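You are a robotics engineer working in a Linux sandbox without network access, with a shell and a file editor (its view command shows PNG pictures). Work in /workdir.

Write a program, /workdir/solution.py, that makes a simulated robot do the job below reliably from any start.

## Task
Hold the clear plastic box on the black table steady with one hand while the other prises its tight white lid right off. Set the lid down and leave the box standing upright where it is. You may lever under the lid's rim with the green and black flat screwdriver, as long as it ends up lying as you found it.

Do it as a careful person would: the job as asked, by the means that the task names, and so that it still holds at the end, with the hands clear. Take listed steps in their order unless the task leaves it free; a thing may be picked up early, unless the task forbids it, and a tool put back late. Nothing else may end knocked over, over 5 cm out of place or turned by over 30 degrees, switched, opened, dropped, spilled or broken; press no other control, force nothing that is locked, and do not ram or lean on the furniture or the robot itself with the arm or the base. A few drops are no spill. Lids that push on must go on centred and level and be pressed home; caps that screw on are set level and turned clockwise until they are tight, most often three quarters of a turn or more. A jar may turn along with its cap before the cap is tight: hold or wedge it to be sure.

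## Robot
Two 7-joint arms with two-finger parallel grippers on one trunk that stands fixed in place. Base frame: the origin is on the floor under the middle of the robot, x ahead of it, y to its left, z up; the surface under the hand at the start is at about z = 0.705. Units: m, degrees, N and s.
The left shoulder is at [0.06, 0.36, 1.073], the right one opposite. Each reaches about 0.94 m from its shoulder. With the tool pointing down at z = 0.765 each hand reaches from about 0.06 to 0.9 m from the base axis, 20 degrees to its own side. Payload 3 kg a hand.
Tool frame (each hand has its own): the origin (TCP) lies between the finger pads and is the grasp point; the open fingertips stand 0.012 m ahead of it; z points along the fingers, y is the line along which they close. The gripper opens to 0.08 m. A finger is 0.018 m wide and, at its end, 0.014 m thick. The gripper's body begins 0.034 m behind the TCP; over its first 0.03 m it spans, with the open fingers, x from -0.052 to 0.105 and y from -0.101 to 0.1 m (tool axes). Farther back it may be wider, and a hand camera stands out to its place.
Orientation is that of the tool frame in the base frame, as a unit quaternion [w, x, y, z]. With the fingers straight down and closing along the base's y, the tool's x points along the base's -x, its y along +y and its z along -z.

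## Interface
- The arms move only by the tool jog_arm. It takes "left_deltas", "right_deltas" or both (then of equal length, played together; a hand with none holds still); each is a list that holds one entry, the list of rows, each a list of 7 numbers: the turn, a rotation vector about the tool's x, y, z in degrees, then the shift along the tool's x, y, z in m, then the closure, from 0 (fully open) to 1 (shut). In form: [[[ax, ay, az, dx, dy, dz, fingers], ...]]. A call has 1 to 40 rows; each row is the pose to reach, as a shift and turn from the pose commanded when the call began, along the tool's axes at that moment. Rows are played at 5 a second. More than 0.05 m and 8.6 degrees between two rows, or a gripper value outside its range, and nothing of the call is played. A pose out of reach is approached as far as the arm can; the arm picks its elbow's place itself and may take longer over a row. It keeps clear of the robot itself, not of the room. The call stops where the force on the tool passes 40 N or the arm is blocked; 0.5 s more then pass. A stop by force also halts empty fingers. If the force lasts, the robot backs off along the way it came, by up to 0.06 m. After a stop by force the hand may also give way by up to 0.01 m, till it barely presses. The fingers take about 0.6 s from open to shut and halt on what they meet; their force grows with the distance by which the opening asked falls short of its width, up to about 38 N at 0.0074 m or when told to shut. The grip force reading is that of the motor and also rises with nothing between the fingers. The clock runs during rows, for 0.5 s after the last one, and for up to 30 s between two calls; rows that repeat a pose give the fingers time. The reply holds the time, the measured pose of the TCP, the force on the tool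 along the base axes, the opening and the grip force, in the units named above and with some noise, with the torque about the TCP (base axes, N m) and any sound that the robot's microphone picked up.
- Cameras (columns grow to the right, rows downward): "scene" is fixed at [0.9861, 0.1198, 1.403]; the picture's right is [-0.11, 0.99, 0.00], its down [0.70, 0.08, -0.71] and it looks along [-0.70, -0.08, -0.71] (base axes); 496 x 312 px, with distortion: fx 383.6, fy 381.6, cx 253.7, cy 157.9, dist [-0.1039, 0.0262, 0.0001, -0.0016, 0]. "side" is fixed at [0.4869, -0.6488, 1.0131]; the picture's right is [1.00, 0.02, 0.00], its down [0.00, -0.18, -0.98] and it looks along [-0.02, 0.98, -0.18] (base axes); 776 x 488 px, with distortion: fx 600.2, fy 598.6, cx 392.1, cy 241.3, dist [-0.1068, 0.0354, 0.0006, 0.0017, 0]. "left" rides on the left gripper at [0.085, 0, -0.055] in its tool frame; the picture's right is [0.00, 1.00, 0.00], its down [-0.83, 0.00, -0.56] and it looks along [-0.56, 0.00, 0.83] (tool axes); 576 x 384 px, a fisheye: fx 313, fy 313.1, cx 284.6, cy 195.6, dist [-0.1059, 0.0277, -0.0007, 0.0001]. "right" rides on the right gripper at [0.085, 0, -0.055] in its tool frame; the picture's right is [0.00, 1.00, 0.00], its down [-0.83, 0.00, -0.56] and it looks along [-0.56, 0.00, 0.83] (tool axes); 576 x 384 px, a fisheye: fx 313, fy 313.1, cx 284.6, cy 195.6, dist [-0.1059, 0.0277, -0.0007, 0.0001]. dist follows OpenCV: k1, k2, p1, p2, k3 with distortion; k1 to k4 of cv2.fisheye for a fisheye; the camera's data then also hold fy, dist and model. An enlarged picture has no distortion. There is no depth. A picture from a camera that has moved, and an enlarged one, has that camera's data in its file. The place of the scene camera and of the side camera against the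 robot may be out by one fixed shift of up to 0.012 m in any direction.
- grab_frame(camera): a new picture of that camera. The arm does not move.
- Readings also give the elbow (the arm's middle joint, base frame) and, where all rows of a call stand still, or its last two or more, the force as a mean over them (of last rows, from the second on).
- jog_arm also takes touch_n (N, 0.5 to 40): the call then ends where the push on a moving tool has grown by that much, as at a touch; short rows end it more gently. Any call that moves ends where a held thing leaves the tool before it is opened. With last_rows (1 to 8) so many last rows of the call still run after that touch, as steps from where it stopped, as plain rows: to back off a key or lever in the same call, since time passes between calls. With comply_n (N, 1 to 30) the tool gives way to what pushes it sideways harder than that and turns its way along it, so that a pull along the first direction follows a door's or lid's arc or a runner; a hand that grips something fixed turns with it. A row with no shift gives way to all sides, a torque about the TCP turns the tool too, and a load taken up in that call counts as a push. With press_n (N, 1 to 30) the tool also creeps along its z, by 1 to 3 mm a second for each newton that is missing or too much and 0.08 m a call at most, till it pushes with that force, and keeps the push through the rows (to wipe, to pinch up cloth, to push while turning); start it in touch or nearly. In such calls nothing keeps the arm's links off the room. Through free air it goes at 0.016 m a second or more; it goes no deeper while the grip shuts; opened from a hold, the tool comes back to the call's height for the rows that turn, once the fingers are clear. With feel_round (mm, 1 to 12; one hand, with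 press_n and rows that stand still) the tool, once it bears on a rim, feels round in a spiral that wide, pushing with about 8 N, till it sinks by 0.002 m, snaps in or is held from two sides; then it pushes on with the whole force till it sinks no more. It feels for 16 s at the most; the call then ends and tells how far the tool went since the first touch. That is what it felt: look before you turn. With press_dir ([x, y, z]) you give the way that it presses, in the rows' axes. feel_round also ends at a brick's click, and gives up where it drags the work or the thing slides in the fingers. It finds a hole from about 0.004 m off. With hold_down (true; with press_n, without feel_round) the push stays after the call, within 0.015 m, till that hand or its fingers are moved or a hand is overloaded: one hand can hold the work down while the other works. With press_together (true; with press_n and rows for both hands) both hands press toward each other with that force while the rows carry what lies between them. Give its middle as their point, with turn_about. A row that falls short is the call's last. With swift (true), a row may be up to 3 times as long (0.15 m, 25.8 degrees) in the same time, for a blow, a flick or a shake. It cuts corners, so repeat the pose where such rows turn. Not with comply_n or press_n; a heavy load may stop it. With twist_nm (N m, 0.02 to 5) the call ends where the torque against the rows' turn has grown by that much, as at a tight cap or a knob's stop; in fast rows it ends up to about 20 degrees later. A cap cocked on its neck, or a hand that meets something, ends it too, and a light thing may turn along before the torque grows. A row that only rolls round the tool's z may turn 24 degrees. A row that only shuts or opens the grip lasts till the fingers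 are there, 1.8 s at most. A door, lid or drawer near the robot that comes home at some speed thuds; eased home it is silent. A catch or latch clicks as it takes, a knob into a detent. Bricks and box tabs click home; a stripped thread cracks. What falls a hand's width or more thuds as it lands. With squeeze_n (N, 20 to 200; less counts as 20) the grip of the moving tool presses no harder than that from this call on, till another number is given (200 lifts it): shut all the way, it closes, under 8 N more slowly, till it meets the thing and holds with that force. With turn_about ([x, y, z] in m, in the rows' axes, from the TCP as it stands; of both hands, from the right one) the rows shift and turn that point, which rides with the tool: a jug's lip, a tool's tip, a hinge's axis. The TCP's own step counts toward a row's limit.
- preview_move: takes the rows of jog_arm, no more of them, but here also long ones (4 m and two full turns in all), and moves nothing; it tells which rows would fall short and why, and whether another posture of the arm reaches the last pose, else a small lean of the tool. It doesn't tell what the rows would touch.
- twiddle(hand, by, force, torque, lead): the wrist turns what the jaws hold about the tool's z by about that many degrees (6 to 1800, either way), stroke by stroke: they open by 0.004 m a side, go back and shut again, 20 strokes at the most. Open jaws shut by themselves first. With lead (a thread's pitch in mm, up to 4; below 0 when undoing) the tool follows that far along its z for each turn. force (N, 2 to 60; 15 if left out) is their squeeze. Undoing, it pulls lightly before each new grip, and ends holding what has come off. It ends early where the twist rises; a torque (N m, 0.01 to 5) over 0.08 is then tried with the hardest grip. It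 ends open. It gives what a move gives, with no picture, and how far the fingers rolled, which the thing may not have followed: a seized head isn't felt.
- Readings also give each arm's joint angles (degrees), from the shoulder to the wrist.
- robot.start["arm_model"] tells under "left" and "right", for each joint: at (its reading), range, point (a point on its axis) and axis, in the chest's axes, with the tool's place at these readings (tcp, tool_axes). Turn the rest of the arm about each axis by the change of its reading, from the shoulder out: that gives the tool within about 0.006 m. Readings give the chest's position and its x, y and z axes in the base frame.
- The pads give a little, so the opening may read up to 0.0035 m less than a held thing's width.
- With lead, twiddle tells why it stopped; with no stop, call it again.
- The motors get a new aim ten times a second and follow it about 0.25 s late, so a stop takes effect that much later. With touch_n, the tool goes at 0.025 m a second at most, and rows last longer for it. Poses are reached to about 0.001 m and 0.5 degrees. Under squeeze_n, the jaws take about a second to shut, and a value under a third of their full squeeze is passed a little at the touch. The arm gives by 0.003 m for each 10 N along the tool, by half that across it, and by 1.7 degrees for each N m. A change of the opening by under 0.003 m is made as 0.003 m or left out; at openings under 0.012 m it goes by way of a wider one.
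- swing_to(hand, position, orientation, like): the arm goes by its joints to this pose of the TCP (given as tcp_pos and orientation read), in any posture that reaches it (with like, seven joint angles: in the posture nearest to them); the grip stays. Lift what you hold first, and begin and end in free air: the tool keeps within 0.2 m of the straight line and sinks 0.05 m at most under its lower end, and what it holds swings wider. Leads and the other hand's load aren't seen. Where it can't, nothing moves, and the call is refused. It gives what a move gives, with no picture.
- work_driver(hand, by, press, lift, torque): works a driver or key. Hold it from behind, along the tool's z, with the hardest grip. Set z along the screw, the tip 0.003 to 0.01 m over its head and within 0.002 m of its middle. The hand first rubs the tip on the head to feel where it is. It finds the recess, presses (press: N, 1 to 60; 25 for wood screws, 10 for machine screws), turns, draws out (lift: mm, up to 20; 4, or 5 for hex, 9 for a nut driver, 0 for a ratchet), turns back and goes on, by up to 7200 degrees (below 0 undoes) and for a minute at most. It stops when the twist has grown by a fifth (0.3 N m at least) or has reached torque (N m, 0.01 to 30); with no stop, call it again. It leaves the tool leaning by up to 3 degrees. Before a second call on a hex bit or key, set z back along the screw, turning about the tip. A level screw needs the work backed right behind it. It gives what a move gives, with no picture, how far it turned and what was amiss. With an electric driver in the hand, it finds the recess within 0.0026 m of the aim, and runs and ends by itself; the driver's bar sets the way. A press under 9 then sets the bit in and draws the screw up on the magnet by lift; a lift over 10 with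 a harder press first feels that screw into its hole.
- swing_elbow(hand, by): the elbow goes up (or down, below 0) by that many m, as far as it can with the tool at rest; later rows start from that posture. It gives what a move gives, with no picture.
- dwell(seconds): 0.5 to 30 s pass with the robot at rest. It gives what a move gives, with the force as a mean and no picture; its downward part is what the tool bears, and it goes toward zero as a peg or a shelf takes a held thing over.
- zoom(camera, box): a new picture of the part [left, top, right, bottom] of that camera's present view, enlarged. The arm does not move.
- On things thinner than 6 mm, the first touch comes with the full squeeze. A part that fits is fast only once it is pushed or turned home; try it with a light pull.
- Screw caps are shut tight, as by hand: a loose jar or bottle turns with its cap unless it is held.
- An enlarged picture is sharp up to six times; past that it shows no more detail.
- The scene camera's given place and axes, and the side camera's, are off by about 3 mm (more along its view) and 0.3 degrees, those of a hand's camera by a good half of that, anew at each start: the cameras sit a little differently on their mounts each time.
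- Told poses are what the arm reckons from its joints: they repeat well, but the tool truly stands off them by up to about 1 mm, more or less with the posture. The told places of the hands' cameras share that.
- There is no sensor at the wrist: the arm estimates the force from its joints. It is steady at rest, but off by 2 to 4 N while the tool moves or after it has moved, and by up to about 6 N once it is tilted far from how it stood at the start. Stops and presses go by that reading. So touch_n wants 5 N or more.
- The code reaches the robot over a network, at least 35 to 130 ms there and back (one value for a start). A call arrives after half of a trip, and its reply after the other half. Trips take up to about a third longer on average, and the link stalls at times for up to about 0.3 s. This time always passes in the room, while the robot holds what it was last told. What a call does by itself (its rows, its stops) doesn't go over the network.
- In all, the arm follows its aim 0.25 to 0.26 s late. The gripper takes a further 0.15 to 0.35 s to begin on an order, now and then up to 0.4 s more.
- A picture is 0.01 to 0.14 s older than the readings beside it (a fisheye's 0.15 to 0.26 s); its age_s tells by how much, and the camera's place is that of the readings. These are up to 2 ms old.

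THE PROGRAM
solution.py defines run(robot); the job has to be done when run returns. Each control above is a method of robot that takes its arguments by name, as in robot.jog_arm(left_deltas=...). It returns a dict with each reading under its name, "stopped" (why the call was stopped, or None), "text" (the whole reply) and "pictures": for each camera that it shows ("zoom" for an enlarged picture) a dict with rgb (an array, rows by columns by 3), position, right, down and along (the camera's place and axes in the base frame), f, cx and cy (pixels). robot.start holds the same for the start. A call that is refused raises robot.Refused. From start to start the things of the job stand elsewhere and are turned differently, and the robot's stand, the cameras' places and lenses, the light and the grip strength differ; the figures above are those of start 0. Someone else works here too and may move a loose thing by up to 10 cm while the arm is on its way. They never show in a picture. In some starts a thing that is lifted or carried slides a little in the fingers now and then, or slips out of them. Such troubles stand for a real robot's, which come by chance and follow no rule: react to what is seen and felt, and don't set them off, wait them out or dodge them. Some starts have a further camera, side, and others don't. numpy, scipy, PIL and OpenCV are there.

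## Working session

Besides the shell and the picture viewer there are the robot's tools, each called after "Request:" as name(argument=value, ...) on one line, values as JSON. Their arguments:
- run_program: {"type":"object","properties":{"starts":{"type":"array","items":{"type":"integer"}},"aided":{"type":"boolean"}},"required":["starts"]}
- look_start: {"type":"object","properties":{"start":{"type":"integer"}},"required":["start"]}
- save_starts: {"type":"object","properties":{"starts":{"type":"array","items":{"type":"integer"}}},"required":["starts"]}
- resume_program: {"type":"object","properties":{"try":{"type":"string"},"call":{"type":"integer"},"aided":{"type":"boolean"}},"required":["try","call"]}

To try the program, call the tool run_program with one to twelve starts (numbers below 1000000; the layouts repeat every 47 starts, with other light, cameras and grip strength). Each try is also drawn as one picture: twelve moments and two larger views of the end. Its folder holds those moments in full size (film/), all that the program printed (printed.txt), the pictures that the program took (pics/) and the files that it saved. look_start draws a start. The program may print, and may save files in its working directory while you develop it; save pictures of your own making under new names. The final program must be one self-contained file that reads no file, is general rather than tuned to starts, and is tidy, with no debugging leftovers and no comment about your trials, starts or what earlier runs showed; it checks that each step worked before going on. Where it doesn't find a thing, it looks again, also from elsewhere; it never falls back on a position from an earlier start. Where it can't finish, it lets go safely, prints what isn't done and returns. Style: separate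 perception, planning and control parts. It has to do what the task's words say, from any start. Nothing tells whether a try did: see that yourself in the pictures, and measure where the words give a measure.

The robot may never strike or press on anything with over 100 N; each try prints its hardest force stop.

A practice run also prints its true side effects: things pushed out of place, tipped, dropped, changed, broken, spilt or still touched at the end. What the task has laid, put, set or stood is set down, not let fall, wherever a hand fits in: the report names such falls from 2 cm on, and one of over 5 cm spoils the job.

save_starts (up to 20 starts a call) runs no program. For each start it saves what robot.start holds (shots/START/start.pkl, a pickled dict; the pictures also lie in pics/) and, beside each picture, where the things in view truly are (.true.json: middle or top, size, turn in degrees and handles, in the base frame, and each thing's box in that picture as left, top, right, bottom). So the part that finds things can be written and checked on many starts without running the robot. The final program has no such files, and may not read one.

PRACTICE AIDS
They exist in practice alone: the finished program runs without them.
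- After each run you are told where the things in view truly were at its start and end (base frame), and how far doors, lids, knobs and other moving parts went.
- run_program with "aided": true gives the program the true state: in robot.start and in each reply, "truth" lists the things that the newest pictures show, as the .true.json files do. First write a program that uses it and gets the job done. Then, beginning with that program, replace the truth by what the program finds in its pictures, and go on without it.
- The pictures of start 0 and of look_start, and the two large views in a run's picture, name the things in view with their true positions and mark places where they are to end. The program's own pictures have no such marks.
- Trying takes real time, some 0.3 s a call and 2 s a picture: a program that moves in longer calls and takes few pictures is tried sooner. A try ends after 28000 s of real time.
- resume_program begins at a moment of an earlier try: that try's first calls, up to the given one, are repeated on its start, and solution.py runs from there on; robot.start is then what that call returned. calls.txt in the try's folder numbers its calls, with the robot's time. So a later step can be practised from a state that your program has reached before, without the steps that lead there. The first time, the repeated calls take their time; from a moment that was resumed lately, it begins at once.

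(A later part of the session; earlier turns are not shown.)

```bash
cd /workdir; cp dev/main.py solution.py; python - <<'EOF'
import ast,re
s=open('solution.py').read(); t=ast.parse(s)
names=set()
for n in ast.walk(t):
    if isinstance(n,(ast.FunctionDef,ast.ClassDef)): names.add(n.name)
for n in t.body:
    if isinstance(n,ast.Assign):
        for x in ast.walk(n.targets[0]):
            if isinstance(x,ast.Name): names.add(x.id)
print('used once:',[n for n in names if len(re.findall(r'\b'+n+r'\b',s))<2])
print('long lines:',[i+1 for i,l in enumerate(s.split('\n')) if len(l)>120], 'lines',s.count('\n'))
print([w for w in ('open(','truth','debug','pickle','json') if w in s])
EOF
sed -n '/    def prise/,$p' solution.py
```

```text
used once: []
long lines: [] lines 694
[]
    def prise(self):
        """Lift the lid's skirt with a fingertip. Returns whether the lid was heard or felt to let go."""
        rig = self.rig
        rig.opening["right"] = FULL_OPENING
        popped = False
        if (rig.move("right", hook_pose(self.box, HOOK_ABOVE), hook_pose(self.box, HOOK_BESIDE))
                and rig.move("right", hook_pose(self.box, HOOK_UNDER), step=0.005)):
            rig.shift("left", -HOLD_DOWN * UP)
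            idle, peak, steps = rig.force("right")[2], 0.0, 0
            while not popped and steps < PRISE_STEPS and peak < PRISE_FORCE and not rig.reading["stopped"]:
                rig.shift("right", PRISE_STEP * UP)
                steps += 1
                load = idle - rig.force("right")[2]
                popped = bool(rig.reading.get("heard")) or load < peak - 5
                peak = max(peak, load)
            rig.shift("right", -steps * PRISE_STEP * UP, step=0.004)
            rig.shift("left", HOLD_DOWN * UP)
        rig.move("right", hook_pose(self.box, HOOK_BESIDE), hook_pose(self.box, HOOK_ABOVE))
        return popped

    def loosen_lid(self):
        rig = self.rig
        for extra_roll in np.radians([1, 2, 2]):
            if self.prise() and rig.holds("left", BOX_WIDTHS):
                return
            rig.set_jaws("left", FULL_OPENING)
            rig.move("left", grip_pose(self.box, HOLD_ROLL + extra_roll))
            rig.set_jaws("left", 0.0)
            if not rig.holds("left", BOX_WIDTHS):
                raise Failure("the box slipped out of the holding hand")
        raise Failure("the lid did not come loose")

    def pinch(self, lid):
        """Feel for the lid's sunken floor and shut on its rim. Returns whether the rim is held."""
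        rig = self.rig
        rig.opening["right"], self.rim = PINCH_OPENING, choose_rim(lid, self.box)
        if not (rig.move("right", pinch_pose(lid, self.rim, 0.05))
                and rig.move("right", pinch_pose(lid, self.rim, 0.016), step=0.005, touch_n=8)):
            return False
        rig.move("right", pinch_pose(lid, self.rim, -0.009), step=0.0008, touch_n=5)
        rig.set_jaws("right", 0.0)
        return rig.holds("right", RIM_WIDTHS)

    def carry(self):
        """Lift the pinched lid just clear and bring it over the spot. Returns whether it got there."""
        rig = self.rig
        if not (rig.shift("right", CLEARING_LIFT * UP, step=0.003, touch_n=10) and rig.holds("right", RIM_WIDTHS)):
            return False
        heights = max(self.height_over_spot(), 0.015), 0.01
        return rig.move("right", *[pinch_pose(self.spot, self.rim, height) for height in heights], step=0.015)

    def height_over_spot(self):
        return self.rig.pose("right").at[2] - self.spot.at[2] - PINCH_HEIGHT

    def lower(self):
        """Lower the pinched lid until it rests on something. Returns whether it is still held."""
        rig = self.rig
        if rig.holds("right", RIM_WIDTHS):
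            rig.shift("right", -(self.height_over_spot() + 0.008) * UP, step=0.001, touch_n=5)
        return rig.holds("right", RIM_WIDTHS)

    def locate_lid(self):
        """Look for the loose lid from two places with the right camera."""
        rig = self.rig
        for height in (0.15, 0.22):
            pictures = []
            for y in (-0.04, -0.16):
                rig.move("right", self.box.child((0.05, y, height), PINCH_AXES))
                pictures.append(rig.look("right"))
            state = measure_loose_lid(pictures, self.box.at[2] - SEATED_TOP)
            if state is not None:
                return pose_of(state)
        raise Failure("the lid slipped away and was not found again")

    def remove_lid(self):
        rig = self.rig
        if not rig.travel("right", pinch_pose(self.box, RIGHT_RIM, 0.09)):
            raise Failure("the right hand cannot reach the lid")
        self.loosen_lid()
        lid = self.box
        for _ in range(6):
            carried = self.pinch(lid) and self.carry()
            held = self.lower()
            self.withdraw_right()
            if carried and held:
                return
            lid = self.locate_lid()
            if held and np.linalg.norm(lid.at - self.box.at) < 0.006:     # it resisted the lift
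                self.prise()
        raise Failure("the lid could not be carried to the table")

    def withdraw_right(self):
        """Let go, back away along the fingers and rise."""
        rig = self.rig
        rig.set_jaws("right", max(rig.opening["right"], PINCH_OPENING))
        tool = rig.pose("right")
        back = tool.shifted(-0.03 * tool.axes[:, 2])
        rig.move("right", back, back.shifted(max(self.box.at[2] + 0.14 - back.at[2], 0) * UP))
        rig.set_jaws("right", FULL_OPENING)

    def withdraw_left(self):
        """Open the left hand, draw it back level and raise it."""
        rig = self.rig
        rig.set_jaws("left", FULL_OPENING)
        x, y, z = self.box.local(rig.pose("left").at)
        if x > BEHIND[0] + 0.005:
            rig.move("left", holder_pose(self.box, (x, y, z)), holder_pose(self.box, (BEHIND[0], y, z)), step=0.01)
        rig.move("left", holder_pose(self.box, OVERLOOK))

    def clear_hands(self):
        if self.box is None:
            return
        if self.rig.pose("right").at[2] < self.box.at[2] + 0.12:
            self.lower()
            self.withdraw_right()
        self.withdraw_left()

    def check_result(self):
        pictures = [self.rig.look(hand) for hand in ("left", "right")]
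        yaw = np.arctan2(self.box.axes[1, 0], self.box.axes[0, 0])
        expected = {"box is not seen upright in its place": (BOX, self.box.at + (BOX_TOP - SEATED_TOP) * UP),
                    "lid is not seen lying on the table": (LID, self.spot.at)}
        for complaint, (shape, place) in expected.items():
            if all(fit_outline(shape, [picture], np.r_[place, yaw, 0, 0], FLAT)[1] < 0.4 for picture in pictures):
                raise Failure(f"the {complaint}")


def run(robot):
    job = Job(robot)
    try:
        job.run()
        print("Done: the lid lies on the table and the box stands open in its place.")
    except (Failure, robot.Refused) as reason:
        print(f"Not done: {reason}.")
        try:
            job.clear_hands()
        except robot.Refused as refusal:
            print(f"The hands could not be drawn clear: {refusal}.")
```

Request:
run_program(starts=[36,37,38,39,40,41,42,43,44])

```text
start 36: the program ran to its end; ended at 62 s after 35 calls; force stops 0; side effects: none; picture: runs/020_start36/film.png
truly, at the start (base frame, m): lidded parts box middle [0.63, 0.009, 0.735], turned -180.0 degrees; left brass pad middle [0.751, 0.269, 0.749], slid to 0.0 (shut 0.0, open 0.0); tester dial middle [0.751, 0.363, 0.757], turned to 0.0 degrees (shut 0.0, open 80.0); flat screwdriver middle [0.6, 0.35, 0.72], turned 90.0 degrees; right brass pad middle [0.751, 0.225, 0.749], slid to 0.0 (shut 0.0, open 0.0); tester relay base middle [0.785, 0.311, 0.76], slid to 0.0 (shut 0.0, open 0.0); test button middle [0.791, 0.266, 0.752], slid to -0.0 (shut 0.0, open 0.003); nine volt battery middle [0.821, 0.361, 0.773], turned 90.0 degrees; relay tester middle [0.785, 0.299, 0.726], turned 90.0 degrees; battery holder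 middle [0.821, 0.361, 0.753], slid to 0.0 (shut 0.0, open 0.0); plug-in relay middle [0.746, 0.459, 0.718], turned 98.0 degrees; plug-in relay middle [0.784, 0.461, 0.718], turned 99.0 degrees; lid middle [0.63, 0.009, 0.764], turned -180.0 degrees; plug-in relay middle [0.824, 0.457, 0.718], turned 99.0 degrees; spares tray middle [0.785, 0.509, 0.717], turned 90.0 degrees; blue wire length middle [0.843, 0.135, 0.707], turned to 0.0 degrees (shut 0.0, open 110.0)
truly, at the end (base frame, m): lidded parts box middle [0.631, 0.01, 0.735], turned 180.0 degrees; lid middle [0.642, -0.131, 0.723], turned 180.0 degrees; sixth rear base second low rear screw middle [0.854, -0.179, 0.733], turned to 0.0 degrees (shut 0.0, open 1440.0); seventh rear base first low rear screw middle [0.854, -0.163, 0.733], turned to 0.0 degrees (shut 0.0, open 1440.0); sixth rear base first low rear screw middle [0.854, -0.187, 0.733], turned to 0.0 degrees (shut 0.0, open 1440.0); seventh rear base second low rear screw middle [0.854, -0.156, 0.733], turned to 0.0 degrees (shut 0.0, open 1440.0); seventh rear base third low rear screw middle [0.854, -0.149, 0.733], turned to 0.0 degrees (shut 0.0, open 1440.0); fifth rear base third low rear screw middle [0.854, -0.202, 0.733], turned to 0.0 degrees (shut 0.0, open 1440.0); sixth rear base second high rear screw middle [0.865, -0.179, 0.743], turned to 0.0 degrees (shut 0.0, open 1440.0); seventh rear base first high rear screw middle [0.865, -0.167, 0.743], turned to 0.0 degrees (shut 0.0, open 1440.0); sixth rear base first high rear screw middle [0.865, -0.187, 0.743], turned to 0.0 degrees (shut 0.0, open 1440.0); fifth rear base second low rear screw middle [0.854, -0.209, 0.733], turned to 0.0 degrees (shut 0.0, open 1440.0); seventh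 rear base second high rear screw middle [0.865, -0.16, 0.743], turned to 0.0 degrees (shut 0.0, open 1440.0); seventh rear base third high rear screw middle [0.865, -0.153, 0.743], turned to 0.0 degrees (shut 0.0, open 1440.0); board wire middle [0.883, -0.131, 0.77], turned 90.0 degrees; fifth rear base fourth high rear screw middle [0.865, -0.199, 0.743], turned to 0.0 degrees (shut 0.0, open 1440.0)
truly, parts that move: left brass pad slides from 0 (shut) to 0 (open) mm: 0 at the start, 0 to 0 on the way, 0 at the end; tester dial turns from 0 (shut) to 80 (open) degrees: 0 at the start, 0 to 0 on the way, 0 at the end; right brass pad slides from 0 (shut) to 0 (open) mm: 0 at the start, 0 to 0 on the way, 0 at the end; tester relay base slides from 0 (shut) to 0 (open) mm: 0 at the start, 0 to 0 on the way, 0 at the end; test button slides from 0 (shut) to 3 (open) mm: -0 at the start, -0 to -0 on the way, -0 at the end; battery holder slides from 0 (shut) to 0 (open) mm: 0 at the start, 0 to 0 on the way, 0 at the end; blue wire length turns from 0 (shut) to 110 (open) degrees: 0 at the start, 0 to 0 on the way, -0 at the end; black wire length turns from 0 (shut) to 110 (open) degrees: 0 at the start, 0 to 0 on the way, 0 at the end
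Done: the lid lies on the table and the box stands open in its place.

start 37: the program ran to its end; ended at 60 s after 36 calls; force stops 0; side effects: none; picture: runs/020_start37/film.png
truly, at the start (base frame, m): lidded parts box middle [0.63, -0.027, 0.735], turned -180.0 degrees; right brass pad middle [0.751, 0.189, 0.749], slid to 0.0 (shut 0.0, open 0.0); left brass pad middle [0.751, 0.233, 0.749], slid to 0.0 (shut 0.0, open 0.0); test button middle [0.791, 0.23, 0.752], slid to -0.0 (shut 0.0, open 0.003); tester relay base middle [0.785, 0.275, 0.76], slid to 0.0 (shut 0.0, open 0.0); lid middle [0.63, -0.027, 0.764], turned -180.0 degrees; tester dial middle [0.751, 0.327, 0.757], turned to 0.0 degrees (shut 0.0, open 80.0); relay tester middle [0.785, 0.263, 0.726], turned 90.0 degrees; flat screwdriver middle [0.6, 0.35, 0.72], turned 90.0 degrees; nine volt battery middle [0.821, 0.325, 0.773], turned 90.0 degrees; battery holder middle [0.821, 0.325, 0.753], slid to 0.0 (shut 0.0, open 0.0); blue wire length middle [0.843, 0.135, 0.707], turned to 0.0 degrees (shut 0.0, open 110.0); black wire length middle [0.854, 0.072, 0.707], turned to 0.0 degrees (shut 0.0, open 110.0); blue wire length middle [0.868, 0.11, 0.707], turned to 0.0 degrees (shut 0.0, open 110.0); yellow wire length middle [0.887, 0.151, 0.707], turned to 0.0 degrees (shut 0.0, open 110.0); black wire length middle [0.881, 0.049, 0.709], turned to 0.0 degrees (shut 0.0, open 110.0)
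truly, at the end (base frame, m): lidded parts box middle [0.631, -0.026, 0.735], turned 180.0 degrees; lid middle [0.643, -0.166, 0.723], turned -179.0 degrees; fifth rear base second low rear screw middle [0.854, -0.209, 0.733], turned to 0.0 degrees (shut 0.0, open 1440.0); fifth rear base third low rear screw middle [0.854, -0.202, 0.733], turned to 0.0 degrees (shut 0.0, open 1440.0); fifth rear base first low rear screw middle [0.854, -0.216, 0.733], turned to 0.0 degrees (shut 0.0, open 1440.0); sixth rear base first low rear screw middle [0.854, -0.187, 0.733], turned to 0.0 degrees (shut 0.0, open 1440.0); fourth rear base third low rear screw middle [0.854, -0.232, 0.733], turned to 0.0 degrees (shut 0.0, open 1440.0); fourth rear base second low rear screw middle [0.854, -0.239, 0.733], turned to 0.0 degrees (shut 0.0, open 1440.0); sixth rear base second low rear screw middle [0.854, -0.179, 0.733], turned to 0.0 degrees (shut 0.0, open 1440.0); fifth rear base third high rear screw middle [0.865, -0.206, 0.743], turned to 0.0 degrees (shut 0.0, open 1440.0); fifth rear base second high rear screw middle [0.865, -0.213, 0.743], turned to 0.0 degrees (shut 0.0, open 1440.0); fifth rear base fourth high rear screw middle [0.865, -0.199, 0.743], turned to 0.0 degrees (shut 0.0, open 1440.0); fifth rear base first high rear screw middle [0.865, -0.22, 0.743], turned to 0.0 degrees (shut 0.0, open 1440.0); fourth rear base first low rear screw middle [0.854, -0.246, 0.733], turned to 0.0 degrees (shut 0.0, open 1440.0); fourth rear base fourth high rear screw middle [0.865, -0.229, 0.743], turned to 0.0 degrees (shut 0.0, open 1440.0); sixth rear base first high rear screw middle [0.865, -0.187, 0.743], turned to 0.0 degrees (shut 0.0, open 1440.0)
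truly, parts that move: right brass pad slides from 0 (shut) to 0 (open) mm: 0 at the start, 0 to 0 on the way, 0 at the end; left brass pad slides from 0 (shut) to 0 (open) mm: 0 at the start, 0 to 0 on the way, 0 at the end; test button slides from 0 (shut) to 3 (open) mm: -0 at the start, -0 to -0 on the way, -0 at the end; tester relay base slides from 0 (shut) to 0 (open) mm: 0 at the start, 0 to 0 on the way, 0 at the end; tester dial turns from 0 (shut) to 80 (open) degrees: 0 at the start, 0 to 0 on the way, 0 at the end; battery holder slides from 0 (shut) to 0 (open) mm: 0 at the start, 0 to 0 on the way, 0 at the end; blue wire length turns from 0 (shut) to 110 (open) degrees: 0 at the start, 0 to 0 on the way, 0 at the end; black wire length turns from 0 (shut) to 110 (open) degrees: 0 at the start, 0 to 0 on the way, 0 at the end
Done: the lid lies on the table and the box stands open in its place.

start 38: the program ran to its end; ended at 60 s after 36 calls; force stops 0; side effects: none; picture: runs/020_start38/film.png
truly, at the start (base frame, m): lidded parts box middle [0.63, 0.061, 0.735], turned 180.0 degrees; lid middle [0.63, 0.061, 0.764], turned 180.0 degrees; flat screwdriver middle [0.6, 0.35, 0.72], turned 90.0 degrees; right brass pad middle [0.751, 0.277, 0.749], slid to 0.0 (shut 0.0, open 0.0); left brass pad middle [0.751, 0.321, 0.749], slid to 0.0 (shut 0.0, open 0.0); test button middle [0.791, 0.318, 0.752], slid to -0.0 (shut 0.0, open 0.003); tester relay base middle [0.785, 0.363, 0.76], slid to 0.0 (shut 0.0, open 0.0); tester dial middle [0.751, 0.415, 0.757], turned to 0.0 degrees (shut 0.0, open 80.0); relay tester middle [0.785, 0.351, 0.726], turned 90.0 degrees; nine volt battery middle [0.821, 0.413, 0.773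], turned 90.0 degrees; long clear terminal cover middle [0.867, -0.306, 0.75], turned 90.0 degrees; plug-in relay middle [0.885, -0.183, 0.767], turned 90.0 degrees; blue wire length middle [0.843, 0.134, 0.707], turned to 0.0 degrees (shut 0.0, open 110.0); board wire middle [0.883, -0.131, 0.77], turned 90.0 degrees; short clear terminal cover middle [0.871, -0.128, 0.75], turned 90.0 degrees; battery holder middle [0.821, 0.413, 0.753], slid to 0.0 (shut 0.0, open 0.0)
truly, at the end (base frame, m): lidded parts box middle [0.631, 0.061, 0.735], turned -180.0 degrees; lid middle [0.642, -0.078, 0.723], turned -180.0 degrees; board wire middle [0.883, -0.131, 0.77], turned 90.0 degrees; eighth rear base first low rear screw middle [0.853, -0.106, 0.733], turned to 0.0 degrees (shut 0.0, open 1440.0); eighth rear base second low rear screw middle [0.853, -0.099, 0.733], turned to 0.0 degrees (shut 0.0, open 1440.0); seventh rear base third low rear screw middle [0.853, -0.15, 0.733], turned to 0.0 degrees (shut 0.0, open 1440.0); eighth rear base third low rear screw middle [0.853, -0.092, 0.733], turned to 0.0 degrees (shut 0.0, open 1440.0); eighth rear base first high rear screw middle [0.864, -0.109, 0.743], turned to 0.0 degrees (shut 0.0, open 1440.0); seventh rear base second low rear screw middle [0.853, -0.157, 0.733], turned to 0.0 degrees (shut 0.0, open 1440.0); eighth rear base second high rear screw middle [0.864, -0.102, 0.743], turned to 0.0 degrees (shut 0.0, open 1440.0); short clear terminal cover middle [0.871, -0.128, 0.75], turned 90.0 degrees; seventh rear base fourth high rear screw middle [0.864, -0.146, 0.743], turned to 0.0 degrees (shut 0.0, open 1440.0); eighth rear base third high rear screw middle [0.864, -0.095, 0.743], turned to 0.0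 degrees (shut 0.0, open 1440.0); seventh rear base first low rear screw middle [0.853, -0.164, 0.733], turned to 0.0 degrees (shut 0.0, open 1440.0); seventh rear base third high rear screw middle [0.864, -0.153, 0.743], turned to 0.0 degrees (shut 0.0, open 1440.0); eighth rear base fourth high rear screw middle [0.864, -0.088, 0.743], turned to 0.0 degrees (shut 0.0, open 1440.0)
truly, parts that move: right brass pad slides from 0 (shut) to 0 (open) mm: 0 at the start, 0 to 0 on the way, 0 at the end; left brass pad slides from 0 (shut) to 0 (open) mm: 0 at the start, 0 to 0 on the way, 0 at the end; test button slides from 0 (shut) to 3 (open) mm: -0 at the start, -0 to -0 on the way, -0 at the end; tester relay base slides from 0 (shut) to 0 (open) mm: 0 at the start, 0 to 0 on the way, 0 at the end; tester dial turns from 0 (shut) to 80 (open) degrees: 0 at the start, 0 to 0 on the way, 0 at the end; blue wire length turns from 0 (shut) to 110 (open) degrees: 0 at the start, 0 to 0 on the way, -0 at the end; battery holder slides from 0 (shut) to 0 (open) mm: 0 at the start, 0 to 0 on the way, 0 at the end; blue wire length turns from 0 (shut) to 110 (open) degrees: 0 at the start, 0 to 0 on the way, 0 at the end
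Done: the lid lies on the table and the box stands open in its place.

start 39: the program ran to its end; ended at 64 s after 37 calls; force stops 0; side effects: none; picture: runs/020_start39/film.png
truly, at the start (base frame, m): lidded parts box middle [0.58, 0.06, 0.735], turned -180.0 degrees; left brass pad middle [0.701, 0.32, 0.749], slid to 0.0 (shut 0.0, open 0.0); right brass pad middle [0.701, 0.276, 0.749], slid to 0.0 (shut 0.0, open 0.0); tester relay base middle [0.735, 0.362, 0.76], slid to 0.0 (shut 0.0, open 0.0); test button middle [0.741, 0.317, 0.752], slid to -0.0 (shut 0.0, open 0.003); tester dial middle [0.701, 0.414, 0.757], turned to 0.0 degrees (shut 0.0, open 80.0); flat screwdriver middle [0.55, 0.35, 0.72], turned 90.0 degrees; relay tester middle [0.735, 0.35, 0.726], turned 90.0 degrees; nine volt battery middle [0.771, 0.412, 0.773], turned 90.0 degrees; plug-in relay middle [0.835, -0.183, 0.767], turned 90.0 degrees; battery holder middle [0.771, 0.412, 0.753], slid to 0.0 (shut 0.0, open 0.0); board wire middle [0.833, -0.131, 0.77], turned 90.0 degrees; yellow wire length middle [0.851, -0.162, 0.771], turned to -0.0 degrees (shut 0.0, open 110.0); blue wire length middle [0.853, -0.221, 0.767], turned to -0.0 degrees (shut 0.0, open 110.0); short clear terminal cover middle [0.821, -0.127, 0.75], turned 90.0 degrees; black wire length middle [0.855, -0.216, 0.761], turned to -0.0 degrees (shut 0.0, open 110.0)
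truly, at the end (base frame, m): lidded parts box middle [0.582, 0.06, 0.735], turned 180.0 degrees; lid middle [0.592, -0.079, 0.723], turned 180.0 degrees; board wire middle [0.833, -0.131, 0.77], turned 90.0 degrees; eighth rear base first low rear screw middle [0.804, -0.105, 0.733], turned to 0.0 degrees (shut 0.0, open 1440.0); eighth rear base second low rear screw middle [0.804, -0.098, 0.733], turned to 0.0 degrees (shut 0.0, open 1440.0); seventh rear base third low rear screw middle [0.804, -0.149, 0.733], turned to 0.0 degrees (shut 0.0, open 1440.0); eighth rear base third low rear screw middle [0.804, -0.091, 0.733], turned to 0.0 degrees (shut 0.0, open 1440.0); seventh rear base second low rear screw middle [0.804, -0.156, 0.733], turned to 0.0 degrees (shut 0.0, open 1440.0); eighth rear base first high rear screw middle [0.815, -0.109, 0.743], turned to 0.0 degrees (shut 0.0, open 1440.0); eighth rear base second high rear screw middle [0.815, -0.102, 0.743], turned to 0.0 degrees (shut 0.0, open 1440.0); short clear terminal cover middle [0.821, -0.127, 0.75], turned 90.0 degrees; seventh rear base fourth high rear screw middle [0.815, -0.146, 0.743], turned to 0.0 degrees (shut 0.0, open 1440.0); seventh rear base first low rear screw middle [0.804, -0.163, 0.733], turned to 0.0 degrees (shut 0.0, open 1440.0); eighth rear base third high rear screw middle [0.815, -0.095, 0.743], turned to 0.0 degrees (shut 0.0, open 1440.0); seventh rear base third high rear screw middle [0.815, -0.153, 0.743], turned to 0.0 degrees (shut 0.0, open 1440.0); eighth rear base fourth high rear screw middle [0.815, -0.088, 0.743], turned to 0.0 degrees (shut 0.0, open 1440.0)
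truly, parts that move: left brass pad slides from 0 (shut) to 0 (open) mm: 0 at the start, 0 to 0 on the way, 0 at the end; right brass pad slides from 0 (shut) to 0 (open) mm: 0 at the start, 0 to 0 on the way, 0 at the end; tester relay base slides from 0 (shut) to 0 (open) mm: 0 at the start, 0 to 0 on the way, 0 at the end; test button slides from 0 (shut) to 3 (open) mm: -0 at the start, -0 to -0 on the way, -0 at the end; tester dial turns from 0 (shut) to 80 (open) degrees: 0 at the start, 0 to 0 on the way, 0 at the end; battery holder slides from 0 (shut) to 0 (open) mm: 0 at the start, 0 to 0 on the way, 0 at the end; yellow wire length turns from 0 (shut) to 110 (open) degrees: -0 at the start, -0 to -0 on the way, 0 at the end; blue wire length turns from 0 (shut) to 110 (open) degrees: -0 at the start, -0 to -0 on the way, -0 at the end
Done: the lid lies on the table and the box stands open in its place.

start 40: the program ran to its end; ended at 65 s after 37 calls; force stops 0; side effects: none; picture: runs/020_start40/film.png
truly, at the start (base frame, m): lidded parts box middle [0.63, -0.077, 0.735], turned -180.0 degrees; lid middle [0.63, -0.077, 0.764], turned -180.0 degrees; right brass pad middle [0.751, 0.139, 0.749], slid to 0.0 (shut 0.0, open 0.0); flat screwdriver middle [0.6, 0.3, 0.72], turned 90.0 degrees; left brass pad middle [0.751, 0.183, 0.749], slid to 0.0 (shut 0.0, open 0.0); test button middle [0.791, 0.18, 0.752], slid to -0.0 (shut 0.0, open 0.003); tester relay base middle [0.785, 0.225, 0.76], slid to 0.0 (shut 0.0, open 0.0); tester dial middle [0.751, 0.277, 0.757], turned to 0.0 degrees (shut 0.0, open 80.0)
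truly, at the end (base frame, m): lidded parts box middle [0.632, -0.077, 0.735], turned 180.0 degrees; lid middle [0.643, -0.215, 0.723], turned -180.0 degrees; fifth rear base second low rear screw middle [0.854, -0.259, 0.733], turned to 0.0 degrees (shut 0.0, open 1440.0); fifth rear base first low rear screw middle [0.854, -0.266, 0.733], turned to 0.0 degrees (shut 0.0, open 1440.0); fifth rear base third low rear screw middle [0.854, -0.252, 0.733], turned to 0.0 degrees (shut 0.0, open 1440.0); sixth rear base first low rear screw middle [0.854, -0.237, 0.733], turned to 0.0 degrees (shut 0.0, open 1440.0); fourth rear base third low rear screw middle [0.854, -0.282, 0.733], turned to 0.0 degrees (shut 0.0, open 1440.0); fourth rear base second low rear screw middle [0.854, -0.289, 0.733], turned to 0.0 degrees (shut 0.0, open 1440.0); sixth rear base second low rear screw middle [0.854, -0.229, 0.733], turned to 0.0 degrees (shut 0.0, open 1440.0); fifth rear base second high rear screw middle [0.865, -0.263, 0.743], turned to 0.0 degrees (shut 0.0, open 1440.0); fifth rear base third high rear screw middle [0.865, -0.256, 0.743], turned to 0.0 degrees (shut 0.0, open 1440.0); fifth rear base first high rear screw middle [0.865, -0.27, 0.743], turned to 0.0 degrees (shut 0.0, open 1440.0); fifth rear base fourth high rear screw middle [0.865, -0.249, 0.743], turned to 0.0 degrees (shut 0.0, open 1440.0); fourth rear base first low rear screw middle [0.854, -0.296, 0.733], turned to 0.0 degrees (shut 0.0, open 1440.0); fourth rear base fourth high rear screw middle [0.865, -0.279, 0.743], turned to 0.0 degrees (shut 0.0, open 1440.0); sixth rear base first high rear screw middle [0.865, -0.237, 0.743], turned to 0.0 degrees (shut 0.0, open 1440.0)
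truly, parts that move: right brass pad slides from 0 (shut) to 0 (open) mm: 0 at the start, 0 to 0 on the way, 0 at the end; left brass pad slides from 0 (shut) to 0 (open) mm: 0 at the start, 0 to 0 on the way, 0 at the end; test button slides from 0 (shut) to 3 (open) mm: -0 at the start, -0 to -0 on the way, -0 at the end; tester relay base slides from 0 (shut) to 0 (open) mm: 0 at the start, 0 to 0 on the way, 0 at the end; tester dial turns from 0 (shut) to 80 (open) degrees: 0 at the start, 0 to 0 on the way, 0 at the end; black wire length turns from 0 (shut) to 110 (open) degrees: 0 at the start, 0 to 0 on the way, 0 at the end; eighth rear relay base slides from 0 (shut) to 0 (open) mm: -0 at the start, -0 to -0 on the way, -0 at the end; black wire length turns from 0 (shut) to 110 (open) degrees: 0 at the start, 0 to 0 on the way, 0 at the end
Done: the lid lies on the table and the box stands open in its place.

start 41: the program ran to its end; ended at 64 s after 36 calls; force stops 0; side effects: none; picture: runs/020_start41/film.png
truly, at the start (base frame, m): lidded parts box middle [0.68, 0.099, 0.735], turned -180.0 degrees; flat screwdriver middle [0.65, 0.4, 0.72], turned 90.0 degrees; left brass pad middle [0.801, 0.359, 0.749], slid to 0.0 (shut 0.0, open 0.0); tester dial middle [0.801, 0.453, 0.757], turned to 0.0 degrees (shut 0.0, open 80.0); right brass pad middle [0.801, 0.315, 0.749], slid to 0.0 (shut 0.0, open 0.0); tester relay base middle [0.835, 0.401, 0.76], slid to 0.0 (shut 0.0, open 0.0); test button middle [0.841, 0.356, 0.752], slid to -0.0 (shut 0.0, open 0.003); relay tester middle [0.835, 0.389, 0.726], turned 90.0 degrees; nine volt battery middle [0.871, 0.451, 0.773], turned 90.0 degrees; lid middle [0.68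, 0.099, 0.764], turned -180.0 degrees; battery holder middle [0.871, 0.451, 0.753], slid to 0.0 (shut 0.0, open 0.0); plug-in relay middle [0.796, 0.549, 0.718], turned 98.0 degrees; plug-in relay middle [0.833, 0.551, 0.718], turned 99.0 degrees; plug-in relay middle [0.874, 0.547, 0.718], turned 99.0 degrees; spares tray middle [0.835, 0.599, 0.717], turned 90.0 degrees
truly, at the end (base frame, m): lidded parts box middle [0.681, 0.1, 0.735], turned 179.0 degrees; lid middle [0.692, -0.041, 0.723], turned 180.0 degrees; board wire middle [0.933, -0.081, 0.77], turned 90.0 degrees; seventh rear base third low rear screw middle [0.904, -0.099, 0.733], turned to 0.0 degrees (shut 0.0, open 1440.0); seventh rear base second low rear screw middle [0.904, -0.106, 0.733], turned to 0.0 degrees (shut 0.0, open 1440.0); eighth rear base first low rear screw middle [0.904, -0.055, 0.733], turned to 0.0 degrees (shut 0.0, open 1440.0); seventh rear base first low rear screw middle [0.904, -0.113, 0.733], turned to 0.0 degrees (shut 0.0, open 1440.0); eighth rear base second low rear screw middle [0.904, -0.048, 0.733], turned to 0.0 degrees (shut 0.0, open 1440.0); short clear terminal cover middle [0.921, -0.077, 0.75], turned 90.0 degrees; eighth rear base third low rear screw middle [0.904, -0.041, 0.733], turned to 0.0 degrees (shut 0.0, open 1440.0); sixth rear base second low rear screw middle [0.904, -0.129, 0.733], turned to 0.0 degrees (shut 0.0, open 1440.0); sixth rear base first low rear screw middle [0.904, -0.137, 0.733], turned to 0.0 degrees (shut 0.0, open 1440.0); plug-in relay middle [0.935, -0.133, 0.767], turned 90.0 degrees; fifth rear base third low rear screw middle [0.904, -0.152, 0.733], turned to 0.0 degrees (shut 0.0, open 1440.0); fifth rear base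 second low rear screw middle [0.904, -0.159, 0.733], turned to 0.0 degrees (shut 0.0, open 1440.0); fifth rear base first low rear screw middle [0.904, -0.166, 0.733], turned to 0.0 degrees (shut 0.0, open 1440.0)
truly, parts that move: left brass pad slides from 0 (shut) to 0 (open) mm: 0 at the start, 0 to 0 on the way, 0 at the end; tester dial turns from 0 (shut) to 80 (open) degrees: 0 at the start, 0 to 0 on the way, 0 at the end; right brass pad slides from 0 (shut) to 0 (open) mm: 0 at the start, 0 to 0 on the way, 0 at the end; tester relay base slides from 0 (shut) to 0 (open) mm: 0 at the start, 0 to 0 on the way, 0 at the end; test button slides from 0 (shut) to 3 (open) mm: -0 at the start, -0 to -0 on the way, -0 at the end; battery holder slides from 0 (shut) to 0 (open) mm: 0 at the start, 0 to 0 on the way, 0 at the end; black wire length turns from 0 (shut) to 110 (open) degrees: 0 at the start, 0 to 0 on the way, 0 at the end; blue wire length turns from 0 (shut) to 110 (open) degrees: 0 at the start, 0 to 0 on the way, 0 at the end
Done: the lid lies on the table and the box stands open in its place.

start 42: the program ran to its end; ended at 62 s after 37 calls; force stops 0; side effects: none; picture: runs/020_start42/film.png
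truly, at the start (base frame, m): lidded parts box middle [0.548, 0.1, 0.735], turned -180.0 degrees; right brass pad middle [0.669, 0.316, 0.749], slid to 0.0 (shut 0.0, open 0.0); left brass pad middle [0.669, 0.36, 0.749], slid to 0.0 (shut 0.0, open 0.0); tester relay base middle [0.703, 0.402, 0.76], slid to 0.0 (shut 0.0, open 0.0); test button middle [0.709, 0.357, 0.752], slid to -0.0 (shut 0.0, open 0.003); tester dial middle [0.669, 0.454, 0.757], turned to 0.0 degrees (shut 0.0, open 80.0); nine volt battery middle [0.739, 0.452, 0.773], turned 90.0 degrees; flat screwdriver middle [0.55, 0.35, 0.72], turned 90.0 degrees; relay tester middle [0.703, 0.39, 0.726], turned 90.0 degrees; battery holder middle [0.739, 0.452, 0.753], slid to 0.0 (shut 0.0, open 0.0); lid middle [0.548, 0.1, 0.764], turned -180.0 degrees; plug-in relay middle [0.835, -0.183, 0.767], turned 90.0 degrees; short clear terminal cover middle [0.821, -0.127, 0.75], turned 90.0 degrees; yellow wire length middle [0.845, -0.104, 0.767], turned to 0.0 degrees (shut 0.0, open 110.0); pliers middle [0.825, 0.39, 0.713], turned -98.0 degrees; plug-in relay middle [0.664, 0.55, 0.718], turned 98.0 degrees
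truly, at the end (base frame, m): lidded parts box middle [0.549, 0.101, 0.735], turned 180.0 degrees; lid middle [0.56, -0.04, 0.723], turned -179.0 degrees; board wire middle [0.833, -0.131, 0.77], turned 90.0 degrees; short clear terminal cover middle [0.821, -0.127, 0.75], turned 90.0 degrees; flat screwdriver middle [0.55, 0.35, 0.72], turned 90.0 degrees; yellow wire length middle [0.845, -0.104, 0.767], turned to 0.0 degrees (shut 0.0, open 110.0); plug-in relay middle [0.835, -0.183, 0.767], turned 90.0 degrees; eighth rear relay base middle [0.835, -0.098, 0.738], slid to -0.0 (shut 0.0, open 0.0); seventh rear relay base middle [0.835, -0.156, 0.738], slid to -0.0 (shut 0.0, open 0.0); sixth rear relay base middle [0.835, -0.183, 0.739], slid to 0.0 (shut 0.0, open 0.0); fifth rear relay base middle [0.835, -0.209, 0.738], slid to -0.0 (shut 0.0, open 0.0); blue wire length middle [0.853, -0.221, 0.767], turned to -0.0 degrees (shut 0.0, open 110.0); black wire length middle [0.804, 0.072, 0.707], turned to 0.0 degrees (shut 0.0, open 110.0); black wire length middle [0.875, -0.147, 0.753], turned to -0.0 degrees (shut 0.0, open 110.0); fourth rear relay base middle [0.835, -0.239, 0.738], slid to -0.0 (shut 0.0, open 0.0); black wire length middle [0.831, 0.049, 0.709], turned to 0.0 degrees (shut 0.0, open 110.0)
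truly, parts that move: right brass pad slides from 0 (shut) to 0 (open) mm: 0 at the start, 0 to 0 on the way, 0 at the end; left brass pad slides from 0 (shut) to 0 (open) mm: 0 at the start, 0 to 0 on the way, 0 at the end; tester relay base slides from 0 (shut) to 0 (open) mm: 0 at the start, 0 to 0 on the way, 0 at the end; test button slides from 0 (shut) to 3 (open) mm: -0 at the start, -0 to -0 on the way, -0 at the end; tester dial turns from 0 (shut) to 80 (open) degrees: 0 at the start, 0 to 0 on the way, 0 at the end; battery holder slides from 0 (shut) to 0 (open) mm: 0 at the start, 0 to 0 on the way, 0 at the end; yellow wire length turns from 0 (shut) to 110 (open) degrees: 0 at the start, 0 to 0 on the way, 0 at the end; blue wire length turns from 0 (shut) to 110 (open) degrees: -0 at the start, -0 to -0 on the way, -0 at the end
Done: the lid lies on the table and the box stands open in its place.

start 43: the program ran to its end; ended at 63 s after 37 calls; force stops 0; side effects: none; picture: runs/020_start43/film.png
truly, at the start (base frame, m): lidded parts box middle [0.68, -0.005, 0.735], turned 180.0 degrees; right brass pad middle [0.801, 0.211, 0.749], slid to 0.0 (shut 0.0, open 0.0); left brass pad middle [0.801, 0.255, 0.749], slid to 0.0 (shut 0.0, open 0.0); lid middle [0.68, -0.005, 0.764], turned 180.0 degrees; test button middle [0.841, 0.252, 0.752], slid to -0.0 (shut 0.0, open 0.003); tester relay base middle [0.835, 0.297, 0.76], slid to 0.0 (shut 0.0, open 0.0); flat screwdriver middle [0.65, 0.35, 0.72], turned 90.0 degrees; tester dial middle [0.801, 0.349, 0.757], turned to 0.0 degrees (shut 0.0, open 80.0); relay tester middle [0.835, 0.285, 0.726], turned 90.0 degrees; nine volt battery middle [0.871, 0.347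, 0.773], turned 90.0 degrees; battery holder middle [0.871, 0.347, 0.753], slid to 0.0 (shut 0.0, open 0.0); blue wire length middle [0.893, 0.134, 0.707], turned to 0.0 degrees (shut 0.0, open 110.0); blue wire length middle [0.918, 0.11, 0.707], turned to 0.0 degrees (shut 0.0, open 110.0); black wire length middle [0.904, 0.072, 0.707], turned to 0.0 degrees (shut 0.0, open 110.0); yellow wire length middle [0.938, 0.151, 0.707], turned to 0.0 degrees (shut 0.0, open 110.0); plug-in relay middle [0.796, 0.445, 0.718], turned 98.0 degrees
truly, at the end (base frame, m): lidded parts box middle [0.682, -0.005, 0.735], turned 180.0 degrees; lid middle [0.692, -0.144, 0.723], turned -180.0 degrees; sixth rear base first low rear screw middle [0.903, -0.187, 0.733], turned to 0.0 degrees (shut 0.0, open 1440.0); sixth rear base second low rear screw middle [0.903, -0.179, 0.733], turned to 0.0 degrees (shut 0.0, open 1440.0); fifth rear base third low rear screw middle [0.903, -0.203, 0.733], turned to 0.0 degrees (shut 0.0, open 1440.0); fifth rear base second low rear screw middle [0.903, -0.21, 0.733], turned to 0.0 degrees (shut 0.0, open 1440.0); seventh rear base first low rear screw middle [0.903, -0.164, 0.733], turned to 0.0 degrees (shut 0.0, open 1440.0); fifth rear base first low rear screw middle [0.903, -0.217, 0.733], turned to 0.0 degrees (shut 0.0, open 1440.0); seventh rear base second low rear screw middle [0.903, -0.157, 0.733], turned to 0.0 degrees (shut 0.0, open 1440.0); sixth rear base first high rear screw middle [0.914, -0.187, 0.743], turned to 0.0 degrees (shut 0.0, open 1440.0); sixth rear base second high rear screw middle [0.914, -0.179, 0.743], turned to 0.0 degrees (shut 0.0, open 1440.0); fifth rear base fourth high rear screw middle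 [0.914, -0.199, 0.743], turned to 0.0 degrees (shut 0.0, open 1440.0); seventh rear base third low rear screw middle [0.903, -0.15, 0.733], turned to 0.0 degrees (shut 0.0, open 1440.0); fifth rear base third high rear screw middle [0.914, -0.206, 0.743], turned to 0.0 degrees (shut 0.0, open 1440.0); seventh rear base first high rear screw middle [0.914, -0.167, 0.743], turned to 0.0 degrees (shut 0.0, open 1440.0); plug-in relay middle [0.935, -0.183, 0.767], turned 90.0 degrees
truly, parts that move: right brass pad slides from 0 (shut) to 0 (open) mm: 0 at the start, 0 to 0 on the way, 0 at the end; left brass pad slides from 0 (shut) to 0 (open) mm: 0 at the start, 0 to 0 on the way, 0 at the end; test button slides from 0 (shut) to 3 (open) mm: -0 at the start, -0 to -0 on the way, -0 at the end; tester relay base slides from 0 (shut) to 0 (open) mm: 0 at the start, 0 to 0 on the way, 0 at the end; tester dial turns from 0 (shut) to 80 (open) degrees: 0 at the start, 0 to 0 on the way, 0 at the end; battery holder slides from 0 (shut) to 0 (open) mm: 0 at the start, 0 to 0 on the way, 0 at the end; blue wire length turns from 0 (shut) to 110 (open) degrees: 0 at the start, 0 to 0 on the way, 0 at the end; blue wire length turns from 0 (shut) to 110 (open) degrees: 0 at the start, 0 to 0 on the way, 0 at the end
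Done: the lid lies on the table and the box stands open in its place.

start 44: the program ran to its end; ended at 63 s after 35 calls; force stops 0; side effects: none; picture: runs/020_start44/film.png
truly, at the start (base frame, m): lidded parts box middle [0.551, 0.1, 0.735], turned -180.0 degrees; lid middle [0.551, 0.1, 0.764], turned -180.0 degrees; right brass pad middle [0.672, 0.316, 0.749], slid to 0.0 (shut 0.0, open 0.0); flat screwdriver middle [0.6, 0.35, 0.72], turned 90.0 degrees; left brass pad middle [0.672, 0.36, 0.749], slid to 0.0 (shut 0.0, open 0.0); test button middle [0.712, 0.357, 0.752], slid to -0.0 (shut 0.0, open 0.003); tester relay base middle [0.706, 0.402, 0.76], slid to 0.0 (shut 0.0, open 0.0); plug-in relay middle [0.885, -0.183, 0.767], turned 90.0 degrees; relay tester middle [0.706, 0.39, 0.726], turned 90.0 degrees; long clear terminal cover middle [0.867, -0.305, 0.75], turned 90.0 degrees; tester dial middle [0.672, 0.454, 0.757], turned to 0.0 degrees (shut 0.0, open 80.0); board wire middle [0.883, -0.131, 0.77], turned 90.0 degrees; blue wire length middle [0.903, -0.221, 0.767], turned to -0.0 degrees (shut 0.0, open 110.0); yellow wire length middle [0.901, -0.162, 0.771], turned to -0.0 degrees (shut 0.0, open 110.0); short clear terminal cover middle [0.871, -0.127, 0.75], turned 90.0 degrees; board wire middle [0.906, -0.259, 0.766], turned 90.0 degrees
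truly, at the end (base frame, m): lidded parts box middle [0.552, 0.101, 0.735], turned 179.0 degrees; lid middle [0.563, -0.039, 0.723], turned -180.0 degrees; flat screwdriver middle [0.6, 0.35, 0.72], turned 90.0 degrees; short clear terminal cover middle [0.871, -0.127, 0.75], turned 90.0 degrees; board wire middle [0.883, -0.131, 0.77], turned 90.0 degrees; yellow wire length middle [0.895, -0.104, 0.767], turned to 0.0 degrees (shut 0.0, open 110.0); right brass pad middle [0.672, 0.316, 0.749], slid to 0.0 (shut 0.0, open 0.0); plug-in relay middle [0.885, -0.183, 0.767], turned 90.0 degrees; eighth rear relay base middle [0.885, -0.098, 0.738], slid to -0.0 (shut 0.0, open 0.0); seventh rear relay base middle [0.885, -0.156, 0.738], slid to -0.0 (shut 0.0, open 0.0); yellow wire length middle [0.901, -0.162, 0.771], turned to -0.0 degrees (shut 0.0, open 110.0); black wire length middle [0.903, -0.146, 0.762], turned to -0.0 degrees (shut 0.0, open 110.0); sixth rear relay base middle [0.885, -0.183, 0.739], slid to 0.0 (shut 0.0, open 0.0); fifth rear relay base middle [0.885, -0.209, 0.738], slid to -0.0 (shut 0.0, open 0.0); black wire length middle [0.854, 0.072, 0.707], turned to 0.0 degrees (shut 0.0, open 110.0); left brass pad middle [0.672, 0.36, 0.749], slid to 0.0 (shut 0.0, open 0.0)
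truly, parts that move: right brass pad slides from 0 (shut) to 0 (open) mm: 0 at the start, 0 to 0 on the way, 0 at the end; left brass pad slides from 0 (shut) to 0 (open) mm: 0 at the start, 0 to 0 on the way, 0 at the end; test button slides from 0 (shut) to 3 (open) mm: -0 at the start, -0 to -0 on the way, -0 at the end; tester relay base slides from 0 (shut) to 0 (open) mm: 0 at the start, 0 to 0 on the way, 0 at the end; tester dial turns from 0 (shut) to 80 (open) degrees: 0 at the start, 0 to 0 on the way, 0 at the end; blue wire length turns from 0 (shut) to 110 (open) degrees: -0 at the start, -0 to -0 on the way, 0 at the end; yellow wire length turns from 0 (shut) to 110 (open) degrees: -0 at the start, -0 to -0 on the way, 0 at the end; black wire length turns from 0 (shut) to 110 (open) degrees: -0 at the start, -0 to -0 on the way, -0 at the end
Done: the lid lies on the table and the box stands open in its place.
```

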